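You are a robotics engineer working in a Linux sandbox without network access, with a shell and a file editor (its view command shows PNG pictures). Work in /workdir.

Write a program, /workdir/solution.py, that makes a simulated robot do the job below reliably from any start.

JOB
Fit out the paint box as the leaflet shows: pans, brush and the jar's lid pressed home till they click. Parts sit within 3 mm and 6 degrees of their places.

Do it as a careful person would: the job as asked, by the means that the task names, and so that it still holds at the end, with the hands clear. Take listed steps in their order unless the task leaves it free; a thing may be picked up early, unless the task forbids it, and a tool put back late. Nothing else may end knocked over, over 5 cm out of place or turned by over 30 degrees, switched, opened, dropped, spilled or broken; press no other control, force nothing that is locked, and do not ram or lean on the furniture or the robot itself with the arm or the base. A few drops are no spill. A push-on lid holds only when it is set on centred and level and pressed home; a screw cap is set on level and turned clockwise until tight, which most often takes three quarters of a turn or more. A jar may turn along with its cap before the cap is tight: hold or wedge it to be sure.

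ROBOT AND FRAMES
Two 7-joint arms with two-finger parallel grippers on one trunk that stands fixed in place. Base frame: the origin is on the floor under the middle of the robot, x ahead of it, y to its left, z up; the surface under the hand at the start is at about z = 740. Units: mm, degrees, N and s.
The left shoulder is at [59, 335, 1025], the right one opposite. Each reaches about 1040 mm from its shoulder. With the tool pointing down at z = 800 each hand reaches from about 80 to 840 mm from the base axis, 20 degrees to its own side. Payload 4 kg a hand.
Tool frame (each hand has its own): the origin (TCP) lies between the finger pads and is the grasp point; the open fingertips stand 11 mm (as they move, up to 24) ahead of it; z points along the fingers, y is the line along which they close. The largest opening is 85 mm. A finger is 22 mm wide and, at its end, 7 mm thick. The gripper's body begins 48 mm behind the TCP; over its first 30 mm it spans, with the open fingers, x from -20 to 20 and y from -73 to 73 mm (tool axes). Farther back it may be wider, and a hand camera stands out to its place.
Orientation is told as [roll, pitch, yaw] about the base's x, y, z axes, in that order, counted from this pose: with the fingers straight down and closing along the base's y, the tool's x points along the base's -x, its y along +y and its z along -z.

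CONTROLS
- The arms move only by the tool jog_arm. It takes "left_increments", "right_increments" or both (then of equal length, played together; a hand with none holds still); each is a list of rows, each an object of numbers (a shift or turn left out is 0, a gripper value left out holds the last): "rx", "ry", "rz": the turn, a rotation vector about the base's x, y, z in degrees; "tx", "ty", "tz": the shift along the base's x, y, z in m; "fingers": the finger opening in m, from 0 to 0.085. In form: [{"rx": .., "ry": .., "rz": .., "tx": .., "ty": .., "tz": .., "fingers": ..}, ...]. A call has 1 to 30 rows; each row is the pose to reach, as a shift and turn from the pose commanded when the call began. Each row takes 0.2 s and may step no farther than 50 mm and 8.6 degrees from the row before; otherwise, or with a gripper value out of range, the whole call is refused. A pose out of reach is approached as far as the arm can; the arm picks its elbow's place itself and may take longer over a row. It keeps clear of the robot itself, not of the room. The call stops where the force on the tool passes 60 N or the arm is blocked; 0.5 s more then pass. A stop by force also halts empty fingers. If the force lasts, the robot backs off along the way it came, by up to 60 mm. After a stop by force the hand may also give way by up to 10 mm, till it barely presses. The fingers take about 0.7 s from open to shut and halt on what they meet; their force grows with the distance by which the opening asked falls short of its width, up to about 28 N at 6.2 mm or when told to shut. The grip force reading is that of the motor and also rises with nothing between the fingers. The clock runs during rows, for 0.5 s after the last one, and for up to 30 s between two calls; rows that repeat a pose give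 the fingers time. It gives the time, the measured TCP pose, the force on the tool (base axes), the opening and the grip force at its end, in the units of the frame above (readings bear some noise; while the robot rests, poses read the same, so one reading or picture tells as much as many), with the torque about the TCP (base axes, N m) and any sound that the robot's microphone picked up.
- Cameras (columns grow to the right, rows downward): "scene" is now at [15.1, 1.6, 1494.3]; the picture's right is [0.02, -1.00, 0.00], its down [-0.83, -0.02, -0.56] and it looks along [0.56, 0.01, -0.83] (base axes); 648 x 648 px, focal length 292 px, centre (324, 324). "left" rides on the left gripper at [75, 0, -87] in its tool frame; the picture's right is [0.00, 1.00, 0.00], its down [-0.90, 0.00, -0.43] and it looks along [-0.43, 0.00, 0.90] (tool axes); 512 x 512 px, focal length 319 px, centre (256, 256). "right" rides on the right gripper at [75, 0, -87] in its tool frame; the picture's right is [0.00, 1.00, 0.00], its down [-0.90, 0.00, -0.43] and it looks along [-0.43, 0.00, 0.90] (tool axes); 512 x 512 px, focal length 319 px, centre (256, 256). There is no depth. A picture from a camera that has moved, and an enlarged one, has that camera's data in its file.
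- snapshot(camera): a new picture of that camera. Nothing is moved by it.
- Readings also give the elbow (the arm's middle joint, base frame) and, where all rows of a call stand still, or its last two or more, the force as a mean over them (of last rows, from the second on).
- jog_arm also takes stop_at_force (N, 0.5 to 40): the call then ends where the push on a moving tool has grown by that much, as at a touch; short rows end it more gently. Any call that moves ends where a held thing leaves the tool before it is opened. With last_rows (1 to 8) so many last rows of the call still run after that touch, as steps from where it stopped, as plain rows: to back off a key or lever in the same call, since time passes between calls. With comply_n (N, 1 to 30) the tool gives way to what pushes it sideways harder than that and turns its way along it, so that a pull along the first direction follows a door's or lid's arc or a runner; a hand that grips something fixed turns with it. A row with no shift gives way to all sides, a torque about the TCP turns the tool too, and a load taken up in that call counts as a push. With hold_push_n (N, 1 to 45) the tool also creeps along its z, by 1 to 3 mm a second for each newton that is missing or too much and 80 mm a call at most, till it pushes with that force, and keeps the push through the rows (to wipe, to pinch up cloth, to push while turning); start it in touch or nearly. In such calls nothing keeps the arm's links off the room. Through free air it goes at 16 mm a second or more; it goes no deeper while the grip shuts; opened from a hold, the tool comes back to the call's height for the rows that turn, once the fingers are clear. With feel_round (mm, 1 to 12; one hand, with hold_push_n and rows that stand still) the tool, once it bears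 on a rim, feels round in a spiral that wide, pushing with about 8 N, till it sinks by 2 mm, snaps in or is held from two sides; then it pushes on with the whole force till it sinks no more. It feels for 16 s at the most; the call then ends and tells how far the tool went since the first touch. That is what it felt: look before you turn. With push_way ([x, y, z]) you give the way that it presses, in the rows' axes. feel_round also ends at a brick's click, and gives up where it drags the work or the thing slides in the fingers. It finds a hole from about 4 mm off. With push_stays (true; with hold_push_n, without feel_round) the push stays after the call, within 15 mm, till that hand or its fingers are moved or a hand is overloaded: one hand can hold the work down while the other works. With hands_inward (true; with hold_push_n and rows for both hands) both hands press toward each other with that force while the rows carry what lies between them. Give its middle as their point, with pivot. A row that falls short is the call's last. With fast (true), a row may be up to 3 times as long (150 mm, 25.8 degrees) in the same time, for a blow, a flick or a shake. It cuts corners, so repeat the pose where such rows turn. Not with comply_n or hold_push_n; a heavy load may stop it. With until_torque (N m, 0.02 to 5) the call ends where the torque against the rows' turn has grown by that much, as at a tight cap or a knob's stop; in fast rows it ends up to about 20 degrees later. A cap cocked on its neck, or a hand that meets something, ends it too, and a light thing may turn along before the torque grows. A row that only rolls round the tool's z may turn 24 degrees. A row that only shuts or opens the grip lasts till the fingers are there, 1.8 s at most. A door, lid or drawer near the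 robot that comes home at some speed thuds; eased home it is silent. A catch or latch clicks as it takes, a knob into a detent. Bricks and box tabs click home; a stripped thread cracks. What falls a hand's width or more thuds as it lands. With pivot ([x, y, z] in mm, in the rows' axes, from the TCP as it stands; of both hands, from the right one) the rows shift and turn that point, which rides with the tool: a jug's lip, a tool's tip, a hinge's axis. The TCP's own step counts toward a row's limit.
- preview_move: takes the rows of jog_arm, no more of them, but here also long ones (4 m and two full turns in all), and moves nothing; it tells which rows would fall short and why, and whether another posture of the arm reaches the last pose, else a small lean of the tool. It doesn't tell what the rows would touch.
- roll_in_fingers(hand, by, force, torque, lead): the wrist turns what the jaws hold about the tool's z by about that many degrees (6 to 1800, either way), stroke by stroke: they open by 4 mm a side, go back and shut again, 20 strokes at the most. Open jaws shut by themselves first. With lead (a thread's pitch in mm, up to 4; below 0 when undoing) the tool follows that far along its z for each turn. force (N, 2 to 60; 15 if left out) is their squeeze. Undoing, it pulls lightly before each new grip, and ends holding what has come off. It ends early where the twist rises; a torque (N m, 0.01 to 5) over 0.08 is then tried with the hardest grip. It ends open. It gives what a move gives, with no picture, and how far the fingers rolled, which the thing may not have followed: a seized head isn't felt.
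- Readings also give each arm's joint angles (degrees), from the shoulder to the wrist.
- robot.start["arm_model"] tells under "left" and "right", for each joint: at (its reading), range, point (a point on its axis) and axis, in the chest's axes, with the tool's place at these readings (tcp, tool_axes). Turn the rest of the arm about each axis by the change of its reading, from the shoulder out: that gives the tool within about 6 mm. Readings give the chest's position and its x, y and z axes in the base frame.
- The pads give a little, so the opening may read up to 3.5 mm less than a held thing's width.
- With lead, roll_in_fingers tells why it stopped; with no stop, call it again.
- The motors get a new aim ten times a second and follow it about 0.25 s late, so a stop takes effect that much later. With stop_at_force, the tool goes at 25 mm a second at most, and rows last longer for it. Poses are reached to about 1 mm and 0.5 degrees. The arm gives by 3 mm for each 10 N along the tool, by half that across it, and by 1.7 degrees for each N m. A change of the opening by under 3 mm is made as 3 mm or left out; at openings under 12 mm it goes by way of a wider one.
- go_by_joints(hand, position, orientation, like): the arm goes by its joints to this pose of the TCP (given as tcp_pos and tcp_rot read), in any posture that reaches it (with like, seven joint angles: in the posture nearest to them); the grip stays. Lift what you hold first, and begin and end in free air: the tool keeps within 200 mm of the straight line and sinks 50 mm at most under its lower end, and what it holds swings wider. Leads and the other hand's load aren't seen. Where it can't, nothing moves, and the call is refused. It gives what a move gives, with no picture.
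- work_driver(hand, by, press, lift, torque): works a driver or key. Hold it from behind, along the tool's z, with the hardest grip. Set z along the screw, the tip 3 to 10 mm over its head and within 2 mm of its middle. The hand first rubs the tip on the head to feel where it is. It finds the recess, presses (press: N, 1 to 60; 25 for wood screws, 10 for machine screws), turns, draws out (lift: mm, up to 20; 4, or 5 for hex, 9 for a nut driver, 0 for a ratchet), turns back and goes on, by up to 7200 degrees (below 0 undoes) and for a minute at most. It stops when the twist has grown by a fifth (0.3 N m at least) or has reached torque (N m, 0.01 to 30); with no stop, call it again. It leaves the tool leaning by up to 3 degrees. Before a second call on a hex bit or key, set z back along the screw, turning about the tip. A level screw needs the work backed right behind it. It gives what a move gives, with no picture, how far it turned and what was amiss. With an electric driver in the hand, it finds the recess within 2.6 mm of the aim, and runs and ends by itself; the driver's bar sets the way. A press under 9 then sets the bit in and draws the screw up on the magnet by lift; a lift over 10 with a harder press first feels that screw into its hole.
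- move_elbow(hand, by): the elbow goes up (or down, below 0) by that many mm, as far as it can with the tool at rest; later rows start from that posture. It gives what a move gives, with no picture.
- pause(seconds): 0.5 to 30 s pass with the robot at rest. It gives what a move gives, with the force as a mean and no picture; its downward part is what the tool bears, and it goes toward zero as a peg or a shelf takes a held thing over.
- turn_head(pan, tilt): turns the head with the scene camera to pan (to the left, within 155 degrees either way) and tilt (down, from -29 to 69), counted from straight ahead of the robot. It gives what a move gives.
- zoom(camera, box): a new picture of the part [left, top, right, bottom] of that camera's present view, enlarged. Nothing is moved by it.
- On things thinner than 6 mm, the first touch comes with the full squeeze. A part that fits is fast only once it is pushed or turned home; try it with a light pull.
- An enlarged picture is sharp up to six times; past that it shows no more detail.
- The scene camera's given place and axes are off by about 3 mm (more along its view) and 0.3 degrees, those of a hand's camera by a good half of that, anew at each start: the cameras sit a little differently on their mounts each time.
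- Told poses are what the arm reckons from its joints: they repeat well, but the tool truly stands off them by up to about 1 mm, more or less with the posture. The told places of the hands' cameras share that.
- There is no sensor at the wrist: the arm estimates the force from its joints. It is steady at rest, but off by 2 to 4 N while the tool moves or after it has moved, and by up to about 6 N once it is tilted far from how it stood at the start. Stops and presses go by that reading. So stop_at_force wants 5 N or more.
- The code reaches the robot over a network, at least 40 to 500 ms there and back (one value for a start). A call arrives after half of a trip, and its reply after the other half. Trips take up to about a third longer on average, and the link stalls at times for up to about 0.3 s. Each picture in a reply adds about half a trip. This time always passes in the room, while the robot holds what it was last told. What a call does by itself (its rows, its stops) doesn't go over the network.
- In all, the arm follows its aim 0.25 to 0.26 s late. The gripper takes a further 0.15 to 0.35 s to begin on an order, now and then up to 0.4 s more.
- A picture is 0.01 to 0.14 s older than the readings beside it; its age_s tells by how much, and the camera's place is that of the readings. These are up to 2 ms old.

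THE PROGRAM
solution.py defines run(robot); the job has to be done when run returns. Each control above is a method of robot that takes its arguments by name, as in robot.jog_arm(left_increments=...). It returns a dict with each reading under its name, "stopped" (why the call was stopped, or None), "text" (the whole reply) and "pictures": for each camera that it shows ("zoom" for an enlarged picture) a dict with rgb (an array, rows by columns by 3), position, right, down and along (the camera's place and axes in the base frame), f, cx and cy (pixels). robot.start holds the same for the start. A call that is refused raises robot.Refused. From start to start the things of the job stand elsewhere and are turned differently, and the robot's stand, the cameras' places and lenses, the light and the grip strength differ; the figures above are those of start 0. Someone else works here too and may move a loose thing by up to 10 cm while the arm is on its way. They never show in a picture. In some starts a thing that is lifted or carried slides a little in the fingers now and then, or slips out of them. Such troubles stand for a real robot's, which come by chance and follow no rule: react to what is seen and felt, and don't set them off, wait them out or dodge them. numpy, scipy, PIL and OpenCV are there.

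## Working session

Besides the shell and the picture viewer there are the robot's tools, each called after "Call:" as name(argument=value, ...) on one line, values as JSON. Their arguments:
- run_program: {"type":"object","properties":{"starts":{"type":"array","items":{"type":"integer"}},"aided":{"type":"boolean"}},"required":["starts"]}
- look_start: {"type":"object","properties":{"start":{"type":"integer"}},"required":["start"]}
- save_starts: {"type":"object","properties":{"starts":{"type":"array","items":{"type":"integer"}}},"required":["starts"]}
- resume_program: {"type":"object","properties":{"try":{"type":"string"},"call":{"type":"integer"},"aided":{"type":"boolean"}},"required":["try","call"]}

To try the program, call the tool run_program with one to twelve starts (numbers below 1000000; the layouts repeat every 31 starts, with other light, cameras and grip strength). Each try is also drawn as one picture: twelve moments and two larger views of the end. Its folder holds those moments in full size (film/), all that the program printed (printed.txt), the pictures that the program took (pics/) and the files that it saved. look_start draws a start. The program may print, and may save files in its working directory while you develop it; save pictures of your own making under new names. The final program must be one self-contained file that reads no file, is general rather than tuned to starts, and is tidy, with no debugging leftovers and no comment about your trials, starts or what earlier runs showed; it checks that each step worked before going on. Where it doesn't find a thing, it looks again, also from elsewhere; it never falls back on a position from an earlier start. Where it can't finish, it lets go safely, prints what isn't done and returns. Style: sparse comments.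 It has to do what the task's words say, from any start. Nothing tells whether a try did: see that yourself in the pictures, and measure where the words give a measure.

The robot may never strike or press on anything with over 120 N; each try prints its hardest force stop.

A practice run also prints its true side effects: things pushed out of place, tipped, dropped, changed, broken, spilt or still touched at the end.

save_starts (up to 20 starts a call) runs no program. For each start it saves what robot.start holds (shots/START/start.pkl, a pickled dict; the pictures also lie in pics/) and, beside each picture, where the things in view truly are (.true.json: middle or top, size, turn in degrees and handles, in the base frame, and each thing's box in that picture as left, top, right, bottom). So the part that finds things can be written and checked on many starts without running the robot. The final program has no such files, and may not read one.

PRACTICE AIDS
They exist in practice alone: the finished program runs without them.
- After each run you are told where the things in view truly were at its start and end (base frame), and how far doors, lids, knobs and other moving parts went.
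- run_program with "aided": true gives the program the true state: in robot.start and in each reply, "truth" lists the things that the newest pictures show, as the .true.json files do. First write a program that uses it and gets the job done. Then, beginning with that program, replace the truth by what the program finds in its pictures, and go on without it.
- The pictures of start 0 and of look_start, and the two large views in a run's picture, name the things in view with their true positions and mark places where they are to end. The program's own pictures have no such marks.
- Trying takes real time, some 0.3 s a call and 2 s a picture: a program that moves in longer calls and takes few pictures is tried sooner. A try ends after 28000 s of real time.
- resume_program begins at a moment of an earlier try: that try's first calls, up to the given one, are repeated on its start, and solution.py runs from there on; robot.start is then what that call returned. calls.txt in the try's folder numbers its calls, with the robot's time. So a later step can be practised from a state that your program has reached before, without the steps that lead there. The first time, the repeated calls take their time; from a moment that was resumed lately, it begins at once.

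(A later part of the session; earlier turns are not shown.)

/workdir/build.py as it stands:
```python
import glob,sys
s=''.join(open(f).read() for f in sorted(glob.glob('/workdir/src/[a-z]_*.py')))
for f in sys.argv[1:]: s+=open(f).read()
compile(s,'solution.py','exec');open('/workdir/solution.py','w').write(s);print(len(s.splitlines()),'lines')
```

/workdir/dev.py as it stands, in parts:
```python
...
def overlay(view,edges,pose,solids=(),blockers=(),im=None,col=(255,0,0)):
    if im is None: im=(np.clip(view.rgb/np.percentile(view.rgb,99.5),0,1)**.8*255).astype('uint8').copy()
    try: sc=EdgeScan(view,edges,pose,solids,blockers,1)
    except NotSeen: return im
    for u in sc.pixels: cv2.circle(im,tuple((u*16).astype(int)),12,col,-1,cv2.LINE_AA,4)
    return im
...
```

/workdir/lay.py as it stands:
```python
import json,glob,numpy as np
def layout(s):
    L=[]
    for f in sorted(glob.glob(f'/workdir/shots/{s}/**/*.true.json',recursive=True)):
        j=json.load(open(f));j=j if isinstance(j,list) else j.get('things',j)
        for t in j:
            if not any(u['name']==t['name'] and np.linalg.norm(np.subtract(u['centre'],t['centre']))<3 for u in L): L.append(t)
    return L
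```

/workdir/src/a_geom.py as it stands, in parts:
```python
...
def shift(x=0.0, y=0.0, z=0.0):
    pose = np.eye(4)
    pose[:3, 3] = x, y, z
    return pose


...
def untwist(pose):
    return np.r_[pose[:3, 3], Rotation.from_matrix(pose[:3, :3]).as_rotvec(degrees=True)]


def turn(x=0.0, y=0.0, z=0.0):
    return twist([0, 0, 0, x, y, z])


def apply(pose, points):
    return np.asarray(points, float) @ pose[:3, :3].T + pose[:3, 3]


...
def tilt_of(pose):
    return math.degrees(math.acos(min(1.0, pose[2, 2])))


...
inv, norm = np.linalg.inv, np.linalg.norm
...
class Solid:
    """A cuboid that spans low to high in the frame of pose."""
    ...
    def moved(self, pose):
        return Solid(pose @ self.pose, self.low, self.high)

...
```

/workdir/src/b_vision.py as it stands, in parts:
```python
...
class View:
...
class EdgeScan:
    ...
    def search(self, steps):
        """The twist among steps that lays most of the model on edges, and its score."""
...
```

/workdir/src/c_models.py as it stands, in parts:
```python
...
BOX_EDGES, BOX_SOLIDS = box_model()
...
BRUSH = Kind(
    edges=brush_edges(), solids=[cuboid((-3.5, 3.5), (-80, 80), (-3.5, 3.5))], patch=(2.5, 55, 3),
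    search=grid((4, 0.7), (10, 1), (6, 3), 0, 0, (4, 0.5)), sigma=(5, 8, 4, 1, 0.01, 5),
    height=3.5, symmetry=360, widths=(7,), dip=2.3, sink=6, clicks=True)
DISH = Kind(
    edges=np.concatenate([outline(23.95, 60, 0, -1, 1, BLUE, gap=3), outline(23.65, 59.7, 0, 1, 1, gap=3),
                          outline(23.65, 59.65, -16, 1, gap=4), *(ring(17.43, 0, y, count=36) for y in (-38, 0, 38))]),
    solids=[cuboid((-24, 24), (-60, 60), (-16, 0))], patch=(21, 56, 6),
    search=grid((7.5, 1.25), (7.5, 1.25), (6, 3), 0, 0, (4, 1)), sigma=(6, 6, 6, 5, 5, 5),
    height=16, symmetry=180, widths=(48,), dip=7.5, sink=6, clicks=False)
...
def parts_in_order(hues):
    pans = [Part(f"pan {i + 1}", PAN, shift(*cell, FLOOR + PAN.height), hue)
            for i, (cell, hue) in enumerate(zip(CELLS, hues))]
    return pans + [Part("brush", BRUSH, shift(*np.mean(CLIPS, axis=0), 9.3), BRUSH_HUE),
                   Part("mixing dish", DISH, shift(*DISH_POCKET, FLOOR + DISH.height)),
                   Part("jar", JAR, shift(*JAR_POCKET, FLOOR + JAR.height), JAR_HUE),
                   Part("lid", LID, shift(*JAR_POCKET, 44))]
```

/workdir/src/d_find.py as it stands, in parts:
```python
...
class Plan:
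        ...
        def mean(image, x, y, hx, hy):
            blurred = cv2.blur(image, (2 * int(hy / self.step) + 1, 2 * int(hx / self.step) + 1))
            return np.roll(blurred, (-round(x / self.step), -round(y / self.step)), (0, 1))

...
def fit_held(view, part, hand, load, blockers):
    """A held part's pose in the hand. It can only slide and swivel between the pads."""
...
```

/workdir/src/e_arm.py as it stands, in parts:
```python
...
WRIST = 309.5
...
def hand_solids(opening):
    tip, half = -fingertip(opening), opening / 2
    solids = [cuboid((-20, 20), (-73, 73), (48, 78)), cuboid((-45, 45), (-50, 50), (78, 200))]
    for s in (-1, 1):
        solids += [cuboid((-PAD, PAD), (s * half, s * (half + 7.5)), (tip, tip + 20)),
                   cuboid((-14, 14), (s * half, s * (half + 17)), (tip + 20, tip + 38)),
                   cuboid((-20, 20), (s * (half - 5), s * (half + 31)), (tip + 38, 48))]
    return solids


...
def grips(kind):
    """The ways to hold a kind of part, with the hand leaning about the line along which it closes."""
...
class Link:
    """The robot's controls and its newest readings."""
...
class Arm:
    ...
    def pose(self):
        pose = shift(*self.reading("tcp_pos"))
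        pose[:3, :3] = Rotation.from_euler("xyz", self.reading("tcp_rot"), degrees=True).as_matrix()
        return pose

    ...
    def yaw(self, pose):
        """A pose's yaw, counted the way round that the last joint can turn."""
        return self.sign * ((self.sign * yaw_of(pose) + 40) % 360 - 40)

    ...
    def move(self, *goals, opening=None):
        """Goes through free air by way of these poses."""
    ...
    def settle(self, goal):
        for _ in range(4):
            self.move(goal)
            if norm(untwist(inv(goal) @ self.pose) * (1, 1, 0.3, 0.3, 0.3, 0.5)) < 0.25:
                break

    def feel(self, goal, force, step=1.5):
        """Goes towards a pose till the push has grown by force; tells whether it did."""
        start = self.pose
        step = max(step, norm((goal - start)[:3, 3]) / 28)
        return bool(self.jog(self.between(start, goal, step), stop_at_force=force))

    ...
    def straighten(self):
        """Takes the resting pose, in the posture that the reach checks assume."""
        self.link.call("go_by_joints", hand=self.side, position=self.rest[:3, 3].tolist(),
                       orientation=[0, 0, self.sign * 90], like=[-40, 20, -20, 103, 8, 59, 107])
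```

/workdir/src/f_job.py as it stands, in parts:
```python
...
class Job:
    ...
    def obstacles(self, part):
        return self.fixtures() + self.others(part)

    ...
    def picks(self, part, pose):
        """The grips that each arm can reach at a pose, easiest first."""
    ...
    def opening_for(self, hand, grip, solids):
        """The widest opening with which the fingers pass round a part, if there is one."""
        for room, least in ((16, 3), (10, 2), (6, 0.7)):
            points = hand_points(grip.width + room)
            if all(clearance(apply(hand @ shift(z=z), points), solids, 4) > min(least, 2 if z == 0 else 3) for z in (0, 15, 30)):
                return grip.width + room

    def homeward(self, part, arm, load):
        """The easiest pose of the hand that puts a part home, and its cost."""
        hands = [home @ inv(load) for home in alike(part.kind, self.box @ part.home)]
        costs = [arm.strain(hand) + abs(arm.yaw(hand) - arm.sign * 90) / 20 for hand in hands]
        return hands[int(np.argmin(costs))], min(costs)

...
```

```bash
cd /workdir; grep -n "fit_held pan 3 slip \[ 0.52" -B4 -A16 runs/014_start0/log.txt | cut -c1-220; grep -n "fit_held pan 5 slip \[ -1.62" -B9 -A16 runs/014_start0/log.txt | cut -c1-220; for s in 0 4 7; do grep -A1 "snapshot" runs/014_start$s/log.txt | grep fit_box | tail -n +5 | sed 's/  fit_box (array(//' | cut -c1-62 | paste - -; echo; done
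```

```text
163-  #77 t192 l n16  [684.4, -38.9, 802.8] [0.4, 12.1, 89.7] F [0.3, 0.5, 0.2] op 45.3  
164-  #78 snapshot {'camera': 'left'} 
165-  fit_box (array([643.61, -90.44, 745.58,  -0.01,   0.13,  -0.26]), 0.7) 0.2s
166-  #79 zoom {'camera': 'left', 'box': [168, 220, 343, 395]} 
167:  fit_held pan 3 slip [ 0.52 -1.22  1.22 -0.13 -0.91 -0.48] q0.97 truth [685.0, -41.0, 781.0] y90.0 t1 err [ 0.55  0.01 -0.32] 0.1s
168-  #80 t195 l n1  [686.0, -38.0, 788.2] [0.4, 12.7, 89.8] F [0.2, -0.2, -1.3] op 45.3  
169-  #81 t196 l n1  [685.4, -39.2, 787.6] [0.4, 12.7, 90.3] F [-0.7, 0.1, -1.0] op 45.3  
170-  #82 t197 l n1  [684.5, -39.4, 787.0] [0.9, 12.7, 89.9] F [-0.7, 1.0, -0.1] op 45.0  
171-  #83 t199 l n1  [684.8, -39.1, 787.0] [0.4, 12.7, 89.8] F [0.2, 0.4, 0.1] op 45.0  
172-  settle [684.86 -39.1  787.08] err [ 0.05 -0.16 -0.19] [-0.06 -0.   -0.08]
173-  #84 t200 l n10 {'stop_at_force': 7} [685.4, -39.7, 785.1] [0.4, 12.7, 89.8] F [-0.6, 1.2, 0.3] op 45.0 stopped in row 5 (left hand): the force on the tool changed  
174-  #85 t206 l n5 {'hold_push_n': 12, 'feel_round': 3, 'push_way': [0, 0, -1]} [684.6, -35.4, 779.0] [0.5, 12.8, 90.2] F [-1.6, 0.8, 2.2] op 45.3 stopped in row 5 (left hand): it sank and bears again, or is ['the left 
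175-  #86 t210 l n14 {'stop_at_force': 22} [684.4, -35.4, 778.7] [0.1, 12.7, 90.3] F [-2.1, 0.9, 1.4] op 45.3 stopped in row 12 (left hand): the force on the tool changed 
176-  #87 t211 l n1  [685.1, -35.4, 779.1] [0.6, 12.8, 90.5] F [-0.6, 0.6, 0.0] op 53.9  
177-  #88 t213 l n3  [685.8, -25.6, 821.6] [0.6, 12.7, 90.5] F [-0.8, 0.9, -2.1] op 53.9  
178-  #89 snapshot {'camera': 'left'} 
179-  fit_box (array([643.14, -89.99, 745.92,  -0.02,   0.13,  -0.23]), 0.68) 0.2s
180-  #90 zoom {'camera': 'left', 'box': [181, 189, 329, 337]} 
181-  fit_closely pan 3 [685.8  -40.92 765.29  -1.22   0.72   0.7 ] q0.94 truth [686.0, -40.0, 758.0] y91.0 t0 err [-0.29 -1.07  0.29] 0.2s
182-  miss pan 3 [ 0.32  0.03  1.48 -1.2   0.58  0.93] 0.0s
183-take ['pan 3']
267-  #141 t326 l n1  [578.6, 252.1, 809.1] [0.9, 24.5, 149.7] F [0.0, -0.5, -0.3] op 60.8  
268-  #142 t328 l n9 {'stop_at_force': 10} [590.8, 243.8, 776.5] [0.9, 24.5, 149.7] F [-0.5, -0.6, 0.2] op 60.8  
269-  #143 t329 l n1  [591.1, 242.6, 777.5] [1.2, 24.1, 149.8] F [-0.3, 0.1, 0.8] op 60.8  
270-  #144 t332 l n1  [590.9, 242.8, 777.5] [0.9, 23.8, 149.7] F [0.2, 0.4, 0.4] op 45.3  
271-insert ['left', 'pan 5']
272-  #145 t335 l n14  [686.5, -102.7, 805.1] [0.1, 19.6, 90.3] F [0.4, 0.8, 0.5] op 45.3  
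273-  #146 snapshot {'camera': 'left'} 
274-  fit_box (array([644.4 , -90.07, 745.76,  -0.  ,   0.11,  -0.04]), 0.7) 0.3s
275-  #147 zoom {'camera': 'left', 'box': [172, 231, 339, 398]} 
276:  fit_held pan 5 slip [ -1.62  -0.21  -3.63   0.28 -10.28  -0.43] q0.84 truth [686.0, -106.0, 780.0] y90.0 t4 err [ 0.61  1.82 -2.72] 0.1s
277-  #148 t338 l n2  [685.3, -100.6, 793.0] [0.1, 29.8, 90.0] F [-1.2, -0.3, -1.1] op 45.3  
278-  #149 t340 l n1  [687.0, -99.5, 791.9] [0.0, 29.8, 90.5] F [-0.9, 0.1, -1.2] op 45.3  
279-  #150 t341 l n1  [685.9, -100.7, 791.7] [0.0, 29.8, 90.5] F [-0.1, -0.2, -1.1] op 45.3  
280-  #151 t342 l n1  [686.2, -99.5, 793.1] [0.0, 29.8, 90.5] F [-0.5, 0.4, -1.8] op 45.3  
281-  settle [ 686.31 -100.14  792.31] err [-0.03  0.    0.07] [-0.11  0.64  0.79]
282-  #152 t345 l n11 {'stop_at_force': 7} [686.0, -99.7, 784.9] [0.0, 29.8, 90.6] F [-0.3, -0.3, 0.8] op 45.3 stopped in row 10 (left hand): the force on the tool changed 
283-  #153 t349 l n14 {'stop_at_force': 22} [686.3, -98.6, 782.9] [0.0, 30.1, 90.3] F [-1.6, 2.5, 1.7] op 45.0 stopped in row 14 (left hand): the force on the tool changed 
284-  #154 t350 l n1  [686.5, -99.9, 782.1] [-0.1, 29.6, 90.3] F [-0.3, 0.4, -0.9] op 53.9  
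285-  #155 t352 l n3  [686.5, -78.0, 821.5] [-0.1, 29.6, 90.3] F [0.0, 0.1, 0.0] op 53.9  
286-  #156 snapshot {'camera': 'left'} 
287-  fit_box (array([644.15, -90.05, 745.85,  -0.03,   0.09,  -0.04]), 0.72) 0.2s
288-  #157 zoom {'camera': 'left', 'box': [187, 200, 325, 338]} 
289-  fit_closely pan 5 [ 686.28 -106.59  764.96   -0.72    0.     -0.85] q0.97 truth [686.0, -106.0, 758.0] y89.0 t0 err [ 0.28 -0.68 -0.04] 0.1s
290-  miss pan 5 [ 0.01 -0.12  1.17 -0.69 -0.09 -0.81] 0.0s
291-take ['pan 5']
292-  plan right lean 0 w45 op61 yaw -91 spot None 0.0s
[642.95, -89.6 , 745.8 ,  -0.04,   0.05,  -0.11]), 0.71) 0.2s	[643.1 , -89.81, 745.9 ,  -0.04,   0.08,  -0.12]), 0.73) 0.2s
[643.3 , -89.81, 745.76,  -0.02,   0.12,  -0.19]), 0.68) 0.2s	[643.05, -90.42, 745.58,  -0.02,   0.16,  -0.24]), 0.69) 0.2s
[643.61, -90.44, 745.58,  -0.01,   0.13,  -0.26]), 0.7) 0.2s	[643.14, -89.99, 745.92,  -0.02,   0.13,  -0.23]), 0.68) 0.2s
[643.04, -90.07, 745.69,  -0.09,   0.09,   0.1 ]), 0.75) 0.3s	[643.29, -89.64, 745.69,  -0.12,   0.07,   0.25]), 0.8) 0.3s
[643.81, -89.92, 745.9 ,  -0.13,   0.09,   0.03]), 0.69) 0.3s	[643.9 , -90.06, 745.84,  -0.1 ,   0.08,  -0.03]), 0.69) 0.3s
[644.4 , -90.07, 745.76,  -0.  ,   0.11,  -0.04]), 0.7) 0.3s	[644.15, -90.05, 745.85,  -0.03,   0.09,  -0.04]), 0.72) 0.2s
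[643.25, -89.89, 745.66,  -0.03,   0.06,   0.13]), 0.78) 0.2s	[643.34, -89.62, 745.64,  -0.07,   0.  ,   0.13]), 0.81) 0.2s
[643.15, -89.91, 745.78,  -0.16,  -0.05,   0.14]), 0.76) 0.2s	[642.25, -90.54, 745.72,  -0.18,  -0.12,  -0.04]), 0.78) 0.2s
[642.18, -90.57, 745.67,  -0.14,  -0.01,   0.  ]), 0.76) 0.2s	[642.18, -90.97, 745.59,  -0.15,  -0.02,   0.02]), 0.77) 0.3s
[644.19, -90.99, 745.47,  -0.08,  -0.  ,   0.21]), 0.74) 0.2s	[644.82, -90.13, 745.91,  -0.06,   0.22,  -0.06]), 0.77) 0.2s

[642.83,  61.48, 745.76,   0.02,   0.03,  -0.29]), 0.7) 0.2s	[642.78,  60.89, 745.9 ,   0.06,   0.08,  -0.31]), 0.7) 0.3s
[643.09,  61.04, 745.73,   0.07,   0.12,  -0.29]), 0.67) 0.2s	[643.27,  61.01, 745.8 ,   0.1 ,   0.14,  -0.33]), 0.66) 0.2s
[643.61,  60.51, 746.1 ,   0.15,   0.11,  -0.28]), 0.68) 0.2s	[643.85,  60.49, 746.06,   0.16,   0.12,  -0.33]), 0.69) 0.2s
[644.24,  60.32, 745.85,   0.19,   0.12,  -0.32]), 0.69) 0.2s	[643.56,  60.16, 745.36,   0.19,   0.16,  -0.32]), 0.68) 0.2s
[644.39,  59.88, 745.84,   0.19,   0.17,  -0.28]), 0.64) 0.2s	[644.69,  60.51, 745.91,   0.15,   0.19,  -0.23]), 0.68) 0.4s
[644.75,  60.35, 746.13,   0.13,   0.21,  -0.12]), 0.67) 0.2s	[644.9 ,  60.3 , 745.92,   0.19,   0.22,  -0.28]), 0.64) 0.2s
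[645.05,  59.87, 745.91,   0.14,   0.22,  -0.17]), 0.69) 0.2s	[644.94,  59.68, 745.7 ,   0.18,   0.23,  -0.28]), 0.63) 0.2s
[644.1 ,  59.58, 745.67,   0.21,   0.28,  -0.05]), 0.73) 0.2s	[645.93,  59.94, 745.65,   0.16,   0.27,   0.11]), 0.76) 0.2s
[643.47,  60.77, 745.28,   0.11,   0.22,   0.12]), 0.8) 0.2s	[643.62,  60.9 , 745.35,   0.12,   0.15,   0.14]), 0.79) 0.2s

[692.76,  60.7 , 745.61,  -0.12,  -0.03,   0.01]), 0.71) 0.2s	[693.07,  60.1 , 745.98,  -0.06,  -0.01,  -0.14]), 0.76) 0.2s
[692.78,  60.2 , 745.72,  -0.04,  -0.04,  -0.18]), 0.68) 0.2s	[693.36,  59.63, 745.96,   0.04,  -0.05,  -0.28]), 0.71) 0.2s
[693.01,  59.16, 745.64,  -0.01,  -0.  ,  -0.15]), 0.74) 0.2s	[692.17,  60.03, 745.55,  -0.  ,   0.01,  -0.03]), 0.72) 0.2s
[692.31,  60.07, 745.38,   0.01,   0.04,   0.03]), 0.68) 0.2s	[692.48,  59.48, 745.52,   0.04,   0.07,  -0.04]), 0.73) 0.3s
[691.91,  59.52, 745.47,   0.09,   0.11,  -0.12]), 0.69) 0.2s	[692.37,  59.66, 745.47,   0.11,   0.1 ,  -0.07]), 0.71) 0.3s
[692.27,  59.19, 745.41,   0.17,   0.12,  -0.16]), 0.68) 0.2s	[692.79,  58.89, 745.79,   0.09,   0.17,  -0.16]), 0.7) 0.3s
[693.41,  58.91, 745.91,   0.03,   0.1 ,   0.09]), 0.71) 0.2s	[693.24,  58.89, 745.51,  -0.06,   0.07,   0.28]), 0.73) 0.3s
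[693.32,  60.46, 745.51,  -0.04,   0.09,   0.37]), 0.7) 0.2s	[693.82,  60.23, 745.87,  -0.12,   0.17,   0.38]), 0.71) 0.3s
[695.93,  59.39, 745.59,  -0.11,   0.17,   0.4 ]), 0.71) 0.2s	[695.99,  59.36, 745.95,  -0.06,   0.31,   0.39]), 0.66) 0.2s
[695.93,  59.63, 746.03,  -0.1 ,   0.38,   0.31]), 0.73) 0.2s	[693.64,  59.81, 745.97,  -0.02,   0.38,   0.28]), 0.7) 0.2s
[693.19,  61.28, 746.24,   0.05,   0.34,   0.36]), 0.7) 0.2s	[693.72,  60.95, 746.24,   0.  ,   0.28,   0.29]), 0.73) 0.2s
```

```bash
cd /workdir; cat data.py | head -40; cat > rec.py <<'E'
from dev import *
def unplain(x):
    if isinstance(x,dict) and 'view' in x:
        v=View.__new__(View);v.rgb=np.float32(x['rgb'])/0.8;v.told=x['told'];v.pose=x['pose'];v.eye=v.pose[:3,3];v.f=x['f'];v.centre=x['centre'];return v
    if isinstance(x,dict) and 'part' in x:
        p=[p for p in parts_in_order([0]*8) if p.name==x['part']][0];p.hue=x['hue'];return p
    if isinstance(x,dict) and 'solid' in x: return Solid(*x['solid'])
    if isinstance(x,list): return [unplain(y) for y in x]
    return x
def rec(run): return unplain(pickle.load(open(f'/workdir/runs/{run}/rec.pkl','rb')))
def tile(ims,n,name):
    ims=[cv2.resize(i,(512,512)) if i.shape[0]!=512 else i for i in ims]
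    while len(ims)%n: ims.append(np.zeros_like(ims[0]))
    cv2.imwrite(name,np.vstack([np.hstack(ims[i:i+n]) for i in range(0,len(ims),n)])[...,::-1])
E
cat > a1.py <<'E'
from rec import *
R=rec('014_start7');ims=[]
for n,name,a,r in R:
    if name=='fit_box' and n in (238,237,236,239,235,234,233,232,231) or name=='fit_box' and n==196:
        print(n,untwist(r[0]),r[1]);ims.append(overlay(a[0],BOX_EDGES,r[0],BOX_SOLIDS,a[2]))
    if name=='fit_held' and n==197:
        view,part,hand,load,bl=a
        ims.append(overlay(view,part.kind.edges,hand@load,(),bl));ims.append(overlay(view,part.kind.edges,hand@r[0],(),bl))
tile(ims,2,'v/a.png')
E
python3 a1.py
```

```text
import pickle,glob,numpy as np
from PIL import Image
RUNS=['runs/011_start4']+sorted(glob.glob('runs/012_start*'),key=lambda s:int(s.split('start')[1]))
def load(r): return pickle.load(open(r+'/views.pkl','rb'))
def sheet(ims,n,out,size=None):
    ims=[Image.fromarray(np.clip(i,0,255).astype('uint8')) for i in ims]
    if size: ims=[i.resize((size,size*i.height//i.width),Image.LANCZOS) for i in ims]
    w=max(i.width for i in ims); h=max(i.height for i in ims)
    W=Image.new('RGB',(w*n,h*((len(ims)+n-1)//n)))
    for k,i in enumerate(ims): W.paste(i,((k%n)*w,(k//n)*h))
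    W.save(out)
196 [693.41  58.91 745.91   0.03   0.1    0.09] 0.7065532710464167
237 [695.93  59.39 745.59  -0.11   0.17   0.4 ] 0.714356198765959
```

View /workdir/v/a.png

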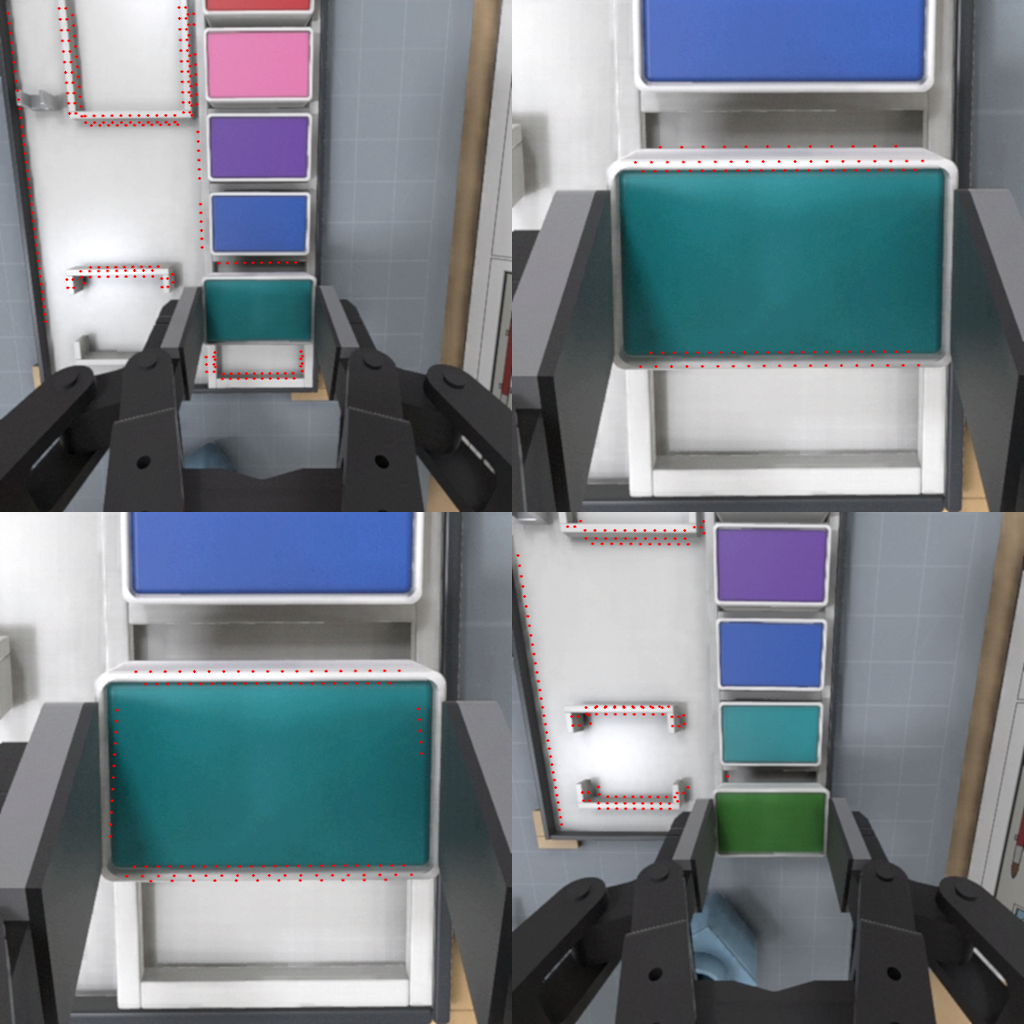

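```bash
cd /workdir; cat > a1.py <<'E'
from rec import *
ims=[]
for run in ('014_start4','014_start7'):
  R=rec(run)
  k=0
  for n,name,a,r in R:
    if name in('fit_held','fit_closely') and a[1].name=='brush' and k<3:
        k+=1
        P=a[2]@r[0] if name=='fit_held' else r[0]
        ims.append(overlay(a[0],a[1].kind.edges,P,(),a[-1]))
tile(ims,3,'v/a.png')
E
python3 a1.py
```

```text
(no output)
```

View /workdir/v/a.png

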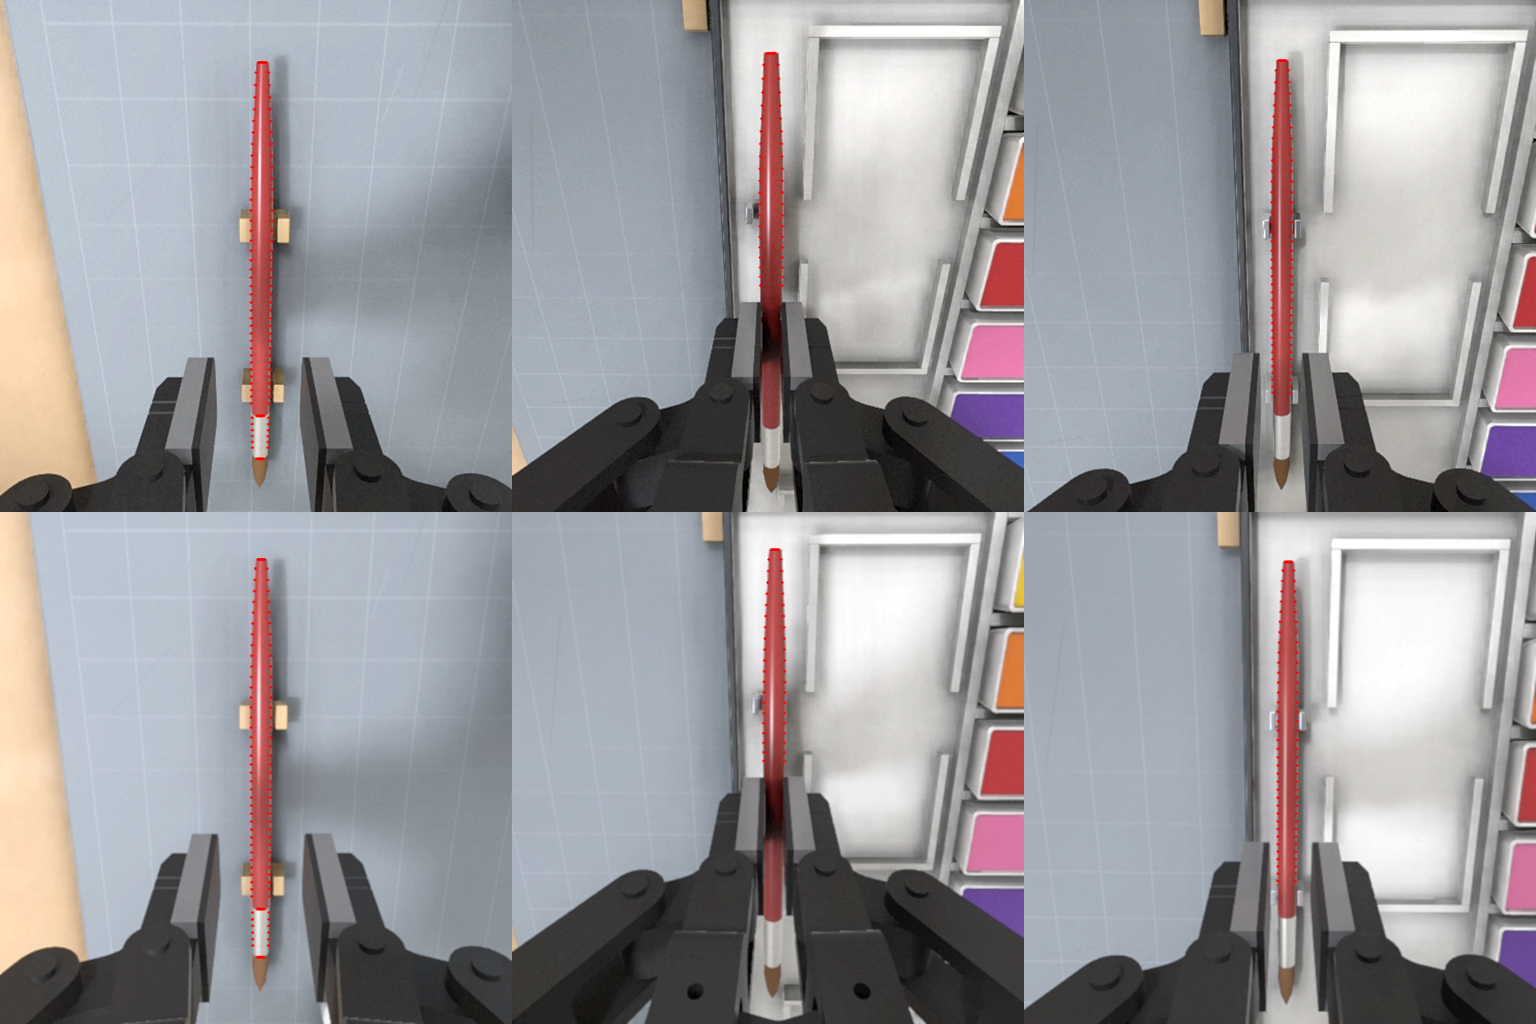

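```bash
cd /workdir; export OMP_NUM_THREADS=1 OPENBLAS_NUM_THREADS=1
sed -i 's/(s \* (half - 5), s \* (half + 31))/(s * half, s * (half + 31))/' src/e_arm.py
cat > a2.py <<'E'
from rec import *
import re
for run in ('014_start0','014_start4','014_start7'):
  R=rec(run);L=[l for l in open(f'runs/{run}/log.txt') if 'fit_held' in l];k=0
  for n,name,a,r in R:
    if name=='fit_held':
        view,part,hand,load,bl=a
        T=np.array(eval(re.search(r'truth (\[.*?\])',L[k]).group(1)));tt=re.search(r' t(\d+) err',L[k]).group(1);k+=1
        ld,q=fit_held(view,part,hand,load,bl[:2]);P=hand@ld
        print(run[4:],part.name,untwist(ld@inv(load)),f'q{q:.2f}',apply(P,[0,0,0 if part.kind is BRUSH else -7])-T,f'tilt {tilt_of(P):.1f} / {tt}')
E
python3 a2.py
cat > a3.py <<'E'
from dev import *
from lay import layout
class Rb: Refused=KeyError
s=18;rb=Rb();rb.start=pickle.load(open(f'shots/{s}/start.pkl','rb'));J=Job(rb)
J.box=shift(643,60,746);J.leaflet=J.box@shift(188,-135,49.5);J.parts=parts_in_order([0]*8);p=J.parts[9];p.pose=shift(775,-273,762)@turn(z=186)
for c,a,g in J.picks(p,p.pose): print(c,a.side,g.lean,J.opening_for(p.pose@g.pose,g,J.obstacles(p)),J.homeward(p,a,inv(g.pose))[1])
a=J.arms[1]
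for g in grips(DISH):
    h=p.pose@g.pose;w=h[:3,3]+WRIST*h[:3,2]-a.shoulder;print(g.lean,round(a.yaw(h)),round(norm(w)),end=' | ')
E
python3 a3.py
```

```text
start0 pan 1 [ 0.33 -0.16 -0.3  -0.14 -1.03  0.2 ] q0.87 [ 0.09  0.42 -0.6 ] tilt 1.0 / 0
start0 pan 2 [ 0.33 -0.55 -0.78  0.26 -0.9  -0.6 ] q0.86 [ 0.66  1.05 -0.66] tilt 1.0 / 0
start0 pan 3 [ 0.6  -1.1   1.03 -0.24 -1.07 -0.54] q0.85 [ 0.48  0.12 -0.54] tilt 0.8 / 1
start0 pan 3 [ 0.85 -0.42 -1.97 -0.37 -1.07 -0.03] q0.87 [-0.69 -1.31 -0.79] tilt 1.1 / 0
start0 pan 4 [-0.62 -0.07 -0.2  -0.44 -1.46  0.01] q0.84 [ 0.18 -0.14  0.8 ] tilt 1.6 / 2
start0 pan 5 [ -1.85  -0.14  -3.44   0.22 -10.45  -0.47] q0.86 [ 0.57  1.74 -2.47] tilt 10.3 / 4
start0 pan 5 [ 0.15  0.15 -1.19  0.3  -1.2   0.04] q0.90 [-0.73 -1.59 -1.19] tilt 1.2 / 0
start0 pan 6 [ 0.76 -0.15 -0.96 -0.26 -0.79 -0.16] q0.89 [ 0.02 -1.83 -1.79] tilt 1.1 / 0
start0 pan 7 [ 0.42 -0.48 -1.45 -0.03 -1.4   0.  ] q0.91 [ 0.5   0.62 -1.13] tilt 1.6 / 1
start0 pan 7 [ 0.36 -0.2  -0.17 -0.15 -1.06 -0.38] q0.90 [-0.09 -0.97 -1.51] tilt 1.5 / 0
start0 pan 8 [ 1.37 -0.15 -4.4   0.26 -2.15 -0.19] q0.88 [-0.14 -1.36 -1.7 ] tilt 2.2 / 1
start4 pan 1 [ 0.8  -0.58  0.15 -0.18 -0.76 -0.38] q0.86 [ 0.67  1.08 -1.12] tilt 0.8 / 0
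start4 pan 2 [ 1.04 -0.24 -0.49  0.   -0.98  0.  ] q0.86 [ 0.51  0.86 -0.57] tilt 1.1 / 0
start4 pan 3 [ 0.08 -0.2  -0.34 -0.1  -0.88  0.04] q0.91 [ 1.16  0.89 -0.58] tilt 0.9 / 0
start4 pan 4 [-0.16 -0.38 -0.8   0.09 -0.31 -0.39] q0.86 [ 1.5   1.26 -0.88] tilt 0.9 / 1
start4 pan 5 [ 0.59 -0.47 -0.67 -0.32 -0.75  0.37] q0.89 [ 0.6   2.1  -1.45] tilt 1.0 / 1
start4 pan 6 [ 1.46 -0.04 -0.52 -0.09 -1.73  0.06] q0.88 [ 0.63  1.6  -0.94] tilt 2.0 / 1
start4 pan 7 [ 0.26 -0.56 -0.79 -0.04 -2.82 -0.16] q0.89 [ 0.94  1.65 -1.27] tilt 3.1 / 2
start4 pan 8 [ 0.93 -0.14 -1.52 -0.35 -0.87 -0.06] q0.93 [ 0.09 -1.5  -1.34] tilt 0.7 / 0
start4 brush [0.81 0.08 0.08 0.07 0.13 0.1 ] q0.77 [-0.03 -0.59 -0.4 ] tilt 0.3 / 15
start7 pan 1 [ 0.3  -0.06 -0.72  0.12 -0.82  0.07] q0.86 [-0.07  1.1  -1.1 ] tilt 1.0 / 0
start7 pan 2 [-0.41  0.04  0.5  -0.27 -0.54 -0.02] q0.79 [-0.55 -0.2  -0.07] tilt 0.4 / 1
start7 pan 2 [ 0.49  0.52 -0.05  0.21 -0.52  0.21] q0.86 [ 0.2   0.91 -1.21] tilt 0.7 / 0
start7 pan 3 [ 0.51  0.17 -1.08  0.08 -0.69  0.11] q0.87 [-0.02  0.64 -1.25] tilt 1.0 / 0
start7 pan 4 [ 0.12  0.11 -0.91  0.04 -0.77 -0.07] q0.85 [ 0.22  0.8  -0.15] tilt 0.4 / 0
start7 pan 5 [-1.21 -0.21 -1.76 -0.06 -2.53 -0.08] q0.85 [-0.23 -0.35 -0.4 ] tilt 2.6 / 3
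start7 pan 6 [-0.76  0.06 -1.4  -0.03 -2.98  0.12] q0.90 [-0.14  0.39 -1.08] tilt 3.2 / 2
start7 pan 7 [-0.84  0.27  0.7  -0.02 -0.11  0.17] q0.80 [ 0.23 -0.03 -0.63] tilt 0.2 / 0
start7 pan 7 [-0.17  0.36 -1.03  0.36 -2.78  0.31] q0.65 [ 0.87 -0.73 -2.32] tilt 2.6 / 2
start7 pan 7 [-1.46  0.44 -0.57  0.44  0.51  0.26] q0.66 [ 0.71 -0.36 -1.86] tilt 0.4 / 1
start7 pan 8 [-0.03  0.69 -1.17  0.01 -2.83 -0.03] q0.81 [ 0.67 -1.22 -1.61] tilt 3.2 / 2
start7 pan 8 [-1.78  0.39 -1.93  0.28 -7.24  0.27] q0.80 [ 0.48 -1.62 -1.66] tilt 7.3 / 5
start7 brush [-3.44 -0.34 -1.07 -0.28 -4.75 -0.16] q0.69 [ 0.27  1.82 -1.7 ] tilt 4.8 / 15
-32 -84 736 | -28 -84 732 | -24 -84 729 | -20 -84 726 | -16 -84 724 | -12 -84 723 | -8 -84 722 | -4 -84 721 | 0 -84 721 | 4 -84 722 | 8 -84 723 | 12 -84 725 | 16 -84 728 | 20 -84 730 | 24 -84 734 | 28 -84 737 | 32 -84 742 | -32 -264 742 | -28 -264 737 | -24 -264 734 | -20 -264 730 | -16 -264 728 | -12 -264 725 | -8 -264 723 | -4 -264 722 | 0 -264 721 | 4 -264 721 | 8 -264 722 | 12 -264 723 | 16 -264 724 | 20 -264 726 | 24 -264 729 | 28 -264 732 | 32 -264 736 | 
```

```bash
cd /workdir; export OMP_NUM_THREADS=1 OPENBLAS_NUM_THREADS=1
cat > a2.py <<'E'
from rec import *
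import re
ims=[]
for run in ('014_start0','014_start4','014_start7'):
  R=rec(run);L=[l for l in open(f'runs/{run}/log.txt') if 'fit_held' in l];k=0
  for n,name,a,r in R:
    if name=='fit_held':
        view,part,hand,load,bl=a
        bl=[s.moved(hand) for s in hand_solids(part.kind.widths[0]+2)]
        T=np.array(eval(re.search(r'truth (\[.*?\])',L[k]).group(1)));tt=re.search(r' t(\d+) err',L[k]).group(1);k+=1
        ld,q=fit_held(view,part,hand,load,bl);P=hand@ld
        print(run[4:],part.name,untwist(ld@inv(load)),f'q{q:.2f}',apply(P,[0,0,0 if part.kind is BRUSH else -7])-T,f'tilt {tilt_of(P):.1f} / {tt}')
        if (run,n) in (('014_start0',147),('014_start7',197)):
            for Q in (hand@load,P): ims.append(overlay(view,part.kind.edges,Q,(),bl)[100:400])
cv2.imwrite('v/a.png',cv2.resize(np.vstack([np.hstack(ims[:2]),np.hstack(ims[2:])]),None,fx=1.5,fy=1.5)[...,::-1])
E
python3 a2.py
```

```text
start0 pan 1 [-0.03 -0.05  0.4   0.04 -0.58  0.33] q0.95 [-0.07 -0.11  0.09] tilt 0.5 / 0
start0 pan 2 [-0.04 -0.36  0.04  0.23 -0.23 -0.64] q0.96 [0.48 0.46 0.2 ] tilt 0.3 / 0
start0 pan 3 [ 0.53 -1.61  1.2  -0.23 -0.92 -0.54] q0.96 [ 0.98  0.02 -0.35] tilt 0.7 / 1
start0 pan 3 [ 0.44 -0.64 -1.16 -0.43 -0.49 -0.05] q0.90 [-0.92 -0.67  0.03] tilt 0.6 / 0
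start0 pan 4 [-0.63 -0.06 -0.12 -0.45 -1.35 -0.  ] q0.97 [ 0.17 -0.18  0.88] tilt 1.5 / 2
start0 pan 5 [-1.24 -0.13 -1.28  0.34 -5.05 -0.37] q0.87 [ 0.49  0.7  -0.66] tilt 5.0 / 4
start0 pan 5 [-0.19  0.03 -0.51  0.3  -0.71  0.06] q0.94 [-0.84 -1.06 -0.51] tilt 0.7 / 0
start0 pan 6 [ 0.43 -0.22 -0.34 -0.28 -0.37 -0.17] q0.94 [-0.06 -1.34 -1.18] tilt 0.7 / 0
start0 pan 7 [ 0.27 -0.45 -1.15  0.02 -1.18  0.03] q0.95 [ 0.46  0.38 -0.83] tilt 1.3 / 1
start0 pan 7 [ 0.16 -0.3   0.23  0.06 -0.78 -0.22] q0.94 [-0.1  -0.66 -1.12] tilt 1.1 / 0
start0 pan 8 [ 0.87 -0.27 -3.39  0.17 -1.41 -0.24] q0.95 [-0.29 -0.58 -0.7 ] tilt 1.5 / 1
start4 pan 1 [ 0.85 -0.63  0.03 -0.14 -0.85 -0.33] q0.93 [ 0.7   1.17 -1.24] tilt 0.9 / 0
start4 pan 2 [ 0.74 -0.15  0.05  0.01 -0.61 -0.01] q0.94 [ 0.43  0.43 -0.04] tilt 0.7 / 0
start4 pan 3 [-0.3  -0.06  0.37 -0.1  -0.4   0.02] q0.97 [1.02 0.33 0.13] tilt 0.4 / 0
start4 pan 4 [-0.33 -0.36 -0.47  0.25 -0.13 -0.27] q0.91 [ 1.41  1.01 -0.55] tilt 0.8 / 1
start4 pan 5 [ 0.51 -0.48 -0.52 -0.43 -0.64  0.27] q0.90 [ 0.65  1.98 -1.29] tilt 1.0 / 1
start4 pan 6 [ 1.03  0.07  0.37 -0.06 -0.96  0.09] q0.94 [ 0.51  0.92 -0.02] tilt 1.2 / 1
start4 pan 7 [ 0.2  -0.62 -0.64  0.02 -2.66 -0.11] q0.90 [ 0.97  1.54 -1.12] tilt 2.9 / 2
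start4 pan 8 [ 0.55 -0.27 -0.78 -0.39 -0.35 -0.09] q0.95 [-0.04 -0.91 -0.59] tilt 0.5 / 0
start4 brush [0.8  0.09 0.06 0.09 0.11 0.11] q0.82 [-0.01 -0.59 -0.41] tilt 0.3 / 15
start7 pan 1 [ 0.06  0.03 -0.23  0.19 -0.52  0.08] q0.96 [-0.19  0.74 -0.62] tilt 0.7 / 0
start7 pan 2 [-0.41  0.04  0.5  -0.27 -0.54 -0.02] q0.79 [-0.55 -0.2  -0.07] tilt 0.4 / 1
start7 pan 2 [ 0.4   0.62  0.13  0.12 -0.4   0.13] q0.91 [ 0.13  0.78 -1.03] tilt 0.6 / 0
start7 pan 3 [ 0.36  0.2  -0.79  0.19 -0.52  0.18] q0.92 [-0.1   0.42 -0.96] tilt 0.8 / 0
start7 pan 4 [ 0.11  0.1  -0.88  0.08 -0.75 -0.04] q0.96 [ 0.21  0.78 -0.12] tilt 0.4 / 0
start7 pan 5 [-1.23 -0.2  -1.68 -0.06 -2.45 -0.08] q0.97 [-0.23 -0.4  -0.32] tilt 2.5 / 3
start7 pan 6 [-1.    0.24 -0.02  0.12 -1.    0.23] q0.96 [-0.38 -0.33  0.41] tilt 1.3 / 2
start7 pan 7 [-0.86  0.28  0.71 -0.03 -0.14  0.16] q0.95 [ 0.23 -0.03 -0.61] tilt 0.2 / 0
start7 pan 7 [-0.33  0.18  0.19  0.32 -0.9   0.28] q0.73 [ 0.67 -0.08 -0.99] tilt 0.7 / 2
start7 pan 7 [ -7.4    0.31  -8.96   0.26 -27.42  -0.03] q0.70 [ 0.47 -4.75 -7.08] tilt 27.8 / 1
start7 pan 8 [-0.13  0.7  -0.65 -0.07 -1.99 -0.02] q0.79 [ 0.64 -0.88 -1.05] tilt 2.4 / 2
start7 pan 8 [-1.89  0.48 -1.85  0.14 -7.4   0.26] q0.85 [ 0.52 -1.6  -1.56] tilt 7.5 / 5
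start7 brush [-3.21 -0.53 -0.94 -0.38 -4.41 -0.48] q0.82 [ 0.    1.71 -1.63] tilt 4.5 / 15
```

View /workdir/v/a.png

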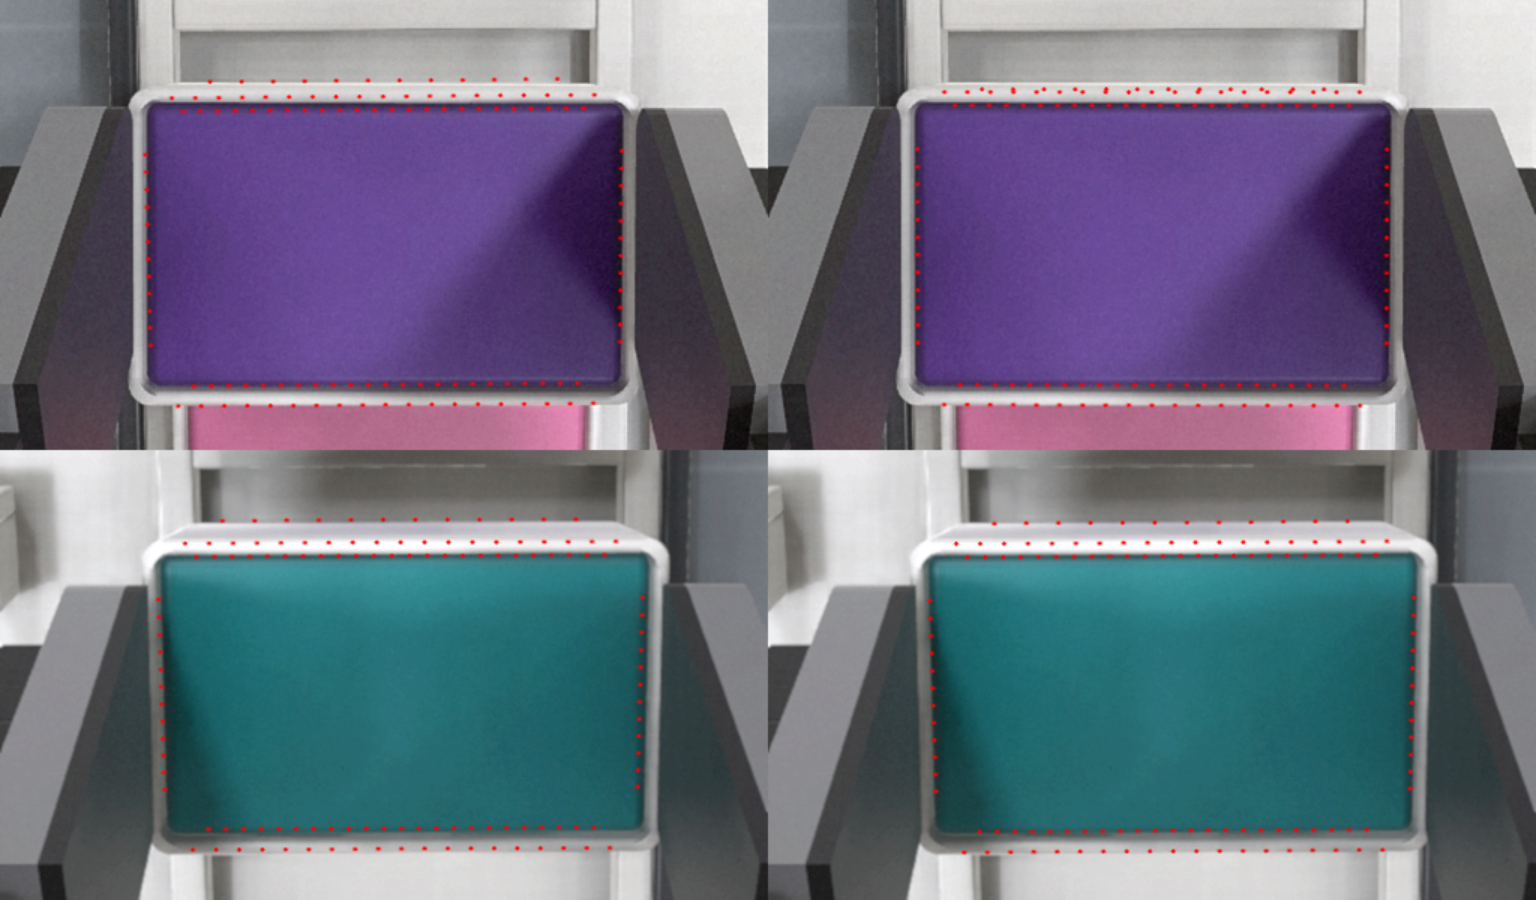

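```bash
cd /workdir; grep -n "miss pan 8" -A26 runs/014_start7/log.txt | cut -c1-200 | sed -n '9,22p'
cat > x1.py <<'E'

def run(robot):
    link=Link(robot);arms=[Arm(link,'left'),Arm(link,'right')]
    for a in arms:a.straighten()
    rng=np.random.default_rng(1);E={'one':[],'two':[],'settle':[],'first':[]}
    for a in arms:
      for i in range(6):
        g=shift(600+rng.uniform(0,100),a.sign*rng.uniform(20,180),850)@turn(z=a.sign*90)@turn(y=rng.uniform(0,12))
        for mode in ('one','two','settle'):
            a.move(shift(*rng.uniform(-3,3,2),22)@g)
            if mode=='one': a.move(shift(z=8)@g);E['first'].append((a.pose-g)[:2,3])
            if mode=='two': a.feel(shift(z=8)@g,7,3)
            if mode=='settle': a.settle(shift(z=8)@g)
            a.feel(g,7);E[mode].append((a.pose-g)[:2,3])
      a.move(a.rest)
    for k,v in E.items(): print(k,np.mean(v,0).round(2),np.std(v,0).round(2),np.abs(v).max(0).round(2))
E
python3 build.py x1.py
```

```text
445-  #249 t435 r n3  [737.3, -75.3, 819.0] [0.1, 20.3, -89.7] F [1.5, -2.0, -1.4] op 60.9  
446-  #250 zoom {'camera': 'right', 'box': [185, 196, 325, 336]} 
447-  fit_closely pan 8 [736.48 -55.37 764.12   5.12   0.01   0.44] q0.83 truth [736.0, -55.0, 757.0] y90.0 t0 err [0.48 0.25 0.14] 0.9s
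448-  plan right lean 16 w45 op61 yaw -90 spot None 0.0s
449-  #251 t437 r n1  [735.6, -73.4, 813.1] [0.1, 20.8, -89.8] F [2.2, -0.6, 0.4] op 60.9  
450-  #252 t440 r n9 {'stop_at_force': 10} [737.0, -61.2, 781.8] [0.2, 21.3, -89.3] F [1.5, 0.4, 0.5] op 60.9  
451-  #253 t441 r n1  [737.0, -59.8, 780.2] [-0.4, 21.3, -89.5] F [2.1, 0.3, 0.4] op 60.9  
452-  #254 t443 r n1  [736.9, -60.4, 781.7] [-0.3, 21.3, -89.4] F [1.0, 1.5, 3.5] op 44.8  ['heard: pop']
453-insert ['right', 'pan 8']
454-  #255 t444 r n3  [739.2, -59.1, 803.9] [-0.6, 16.1, -89.7] F [0.6, -1.1, 1.0] op 44.8  
455-  #256 snapshot {'camera': 'right'} 
456-  fit_box (array([695.93,  59.63, 746.03,  -0.1 ,   0.38,   0.31]), 0.73) 0.2s
457-  #257 zoom {'camera': 'right', 'box': [170, 226, 338, 394]} 
458-  fit_held pan 8 slip [-1.94  0.82  0.23  0.28 -3.63  0.34] q0.85 truth [739.0, -55.0, 779.0] y90.0 t5 err [ 0.94 -0.48  0.52] 0.1s
1180 lines
```

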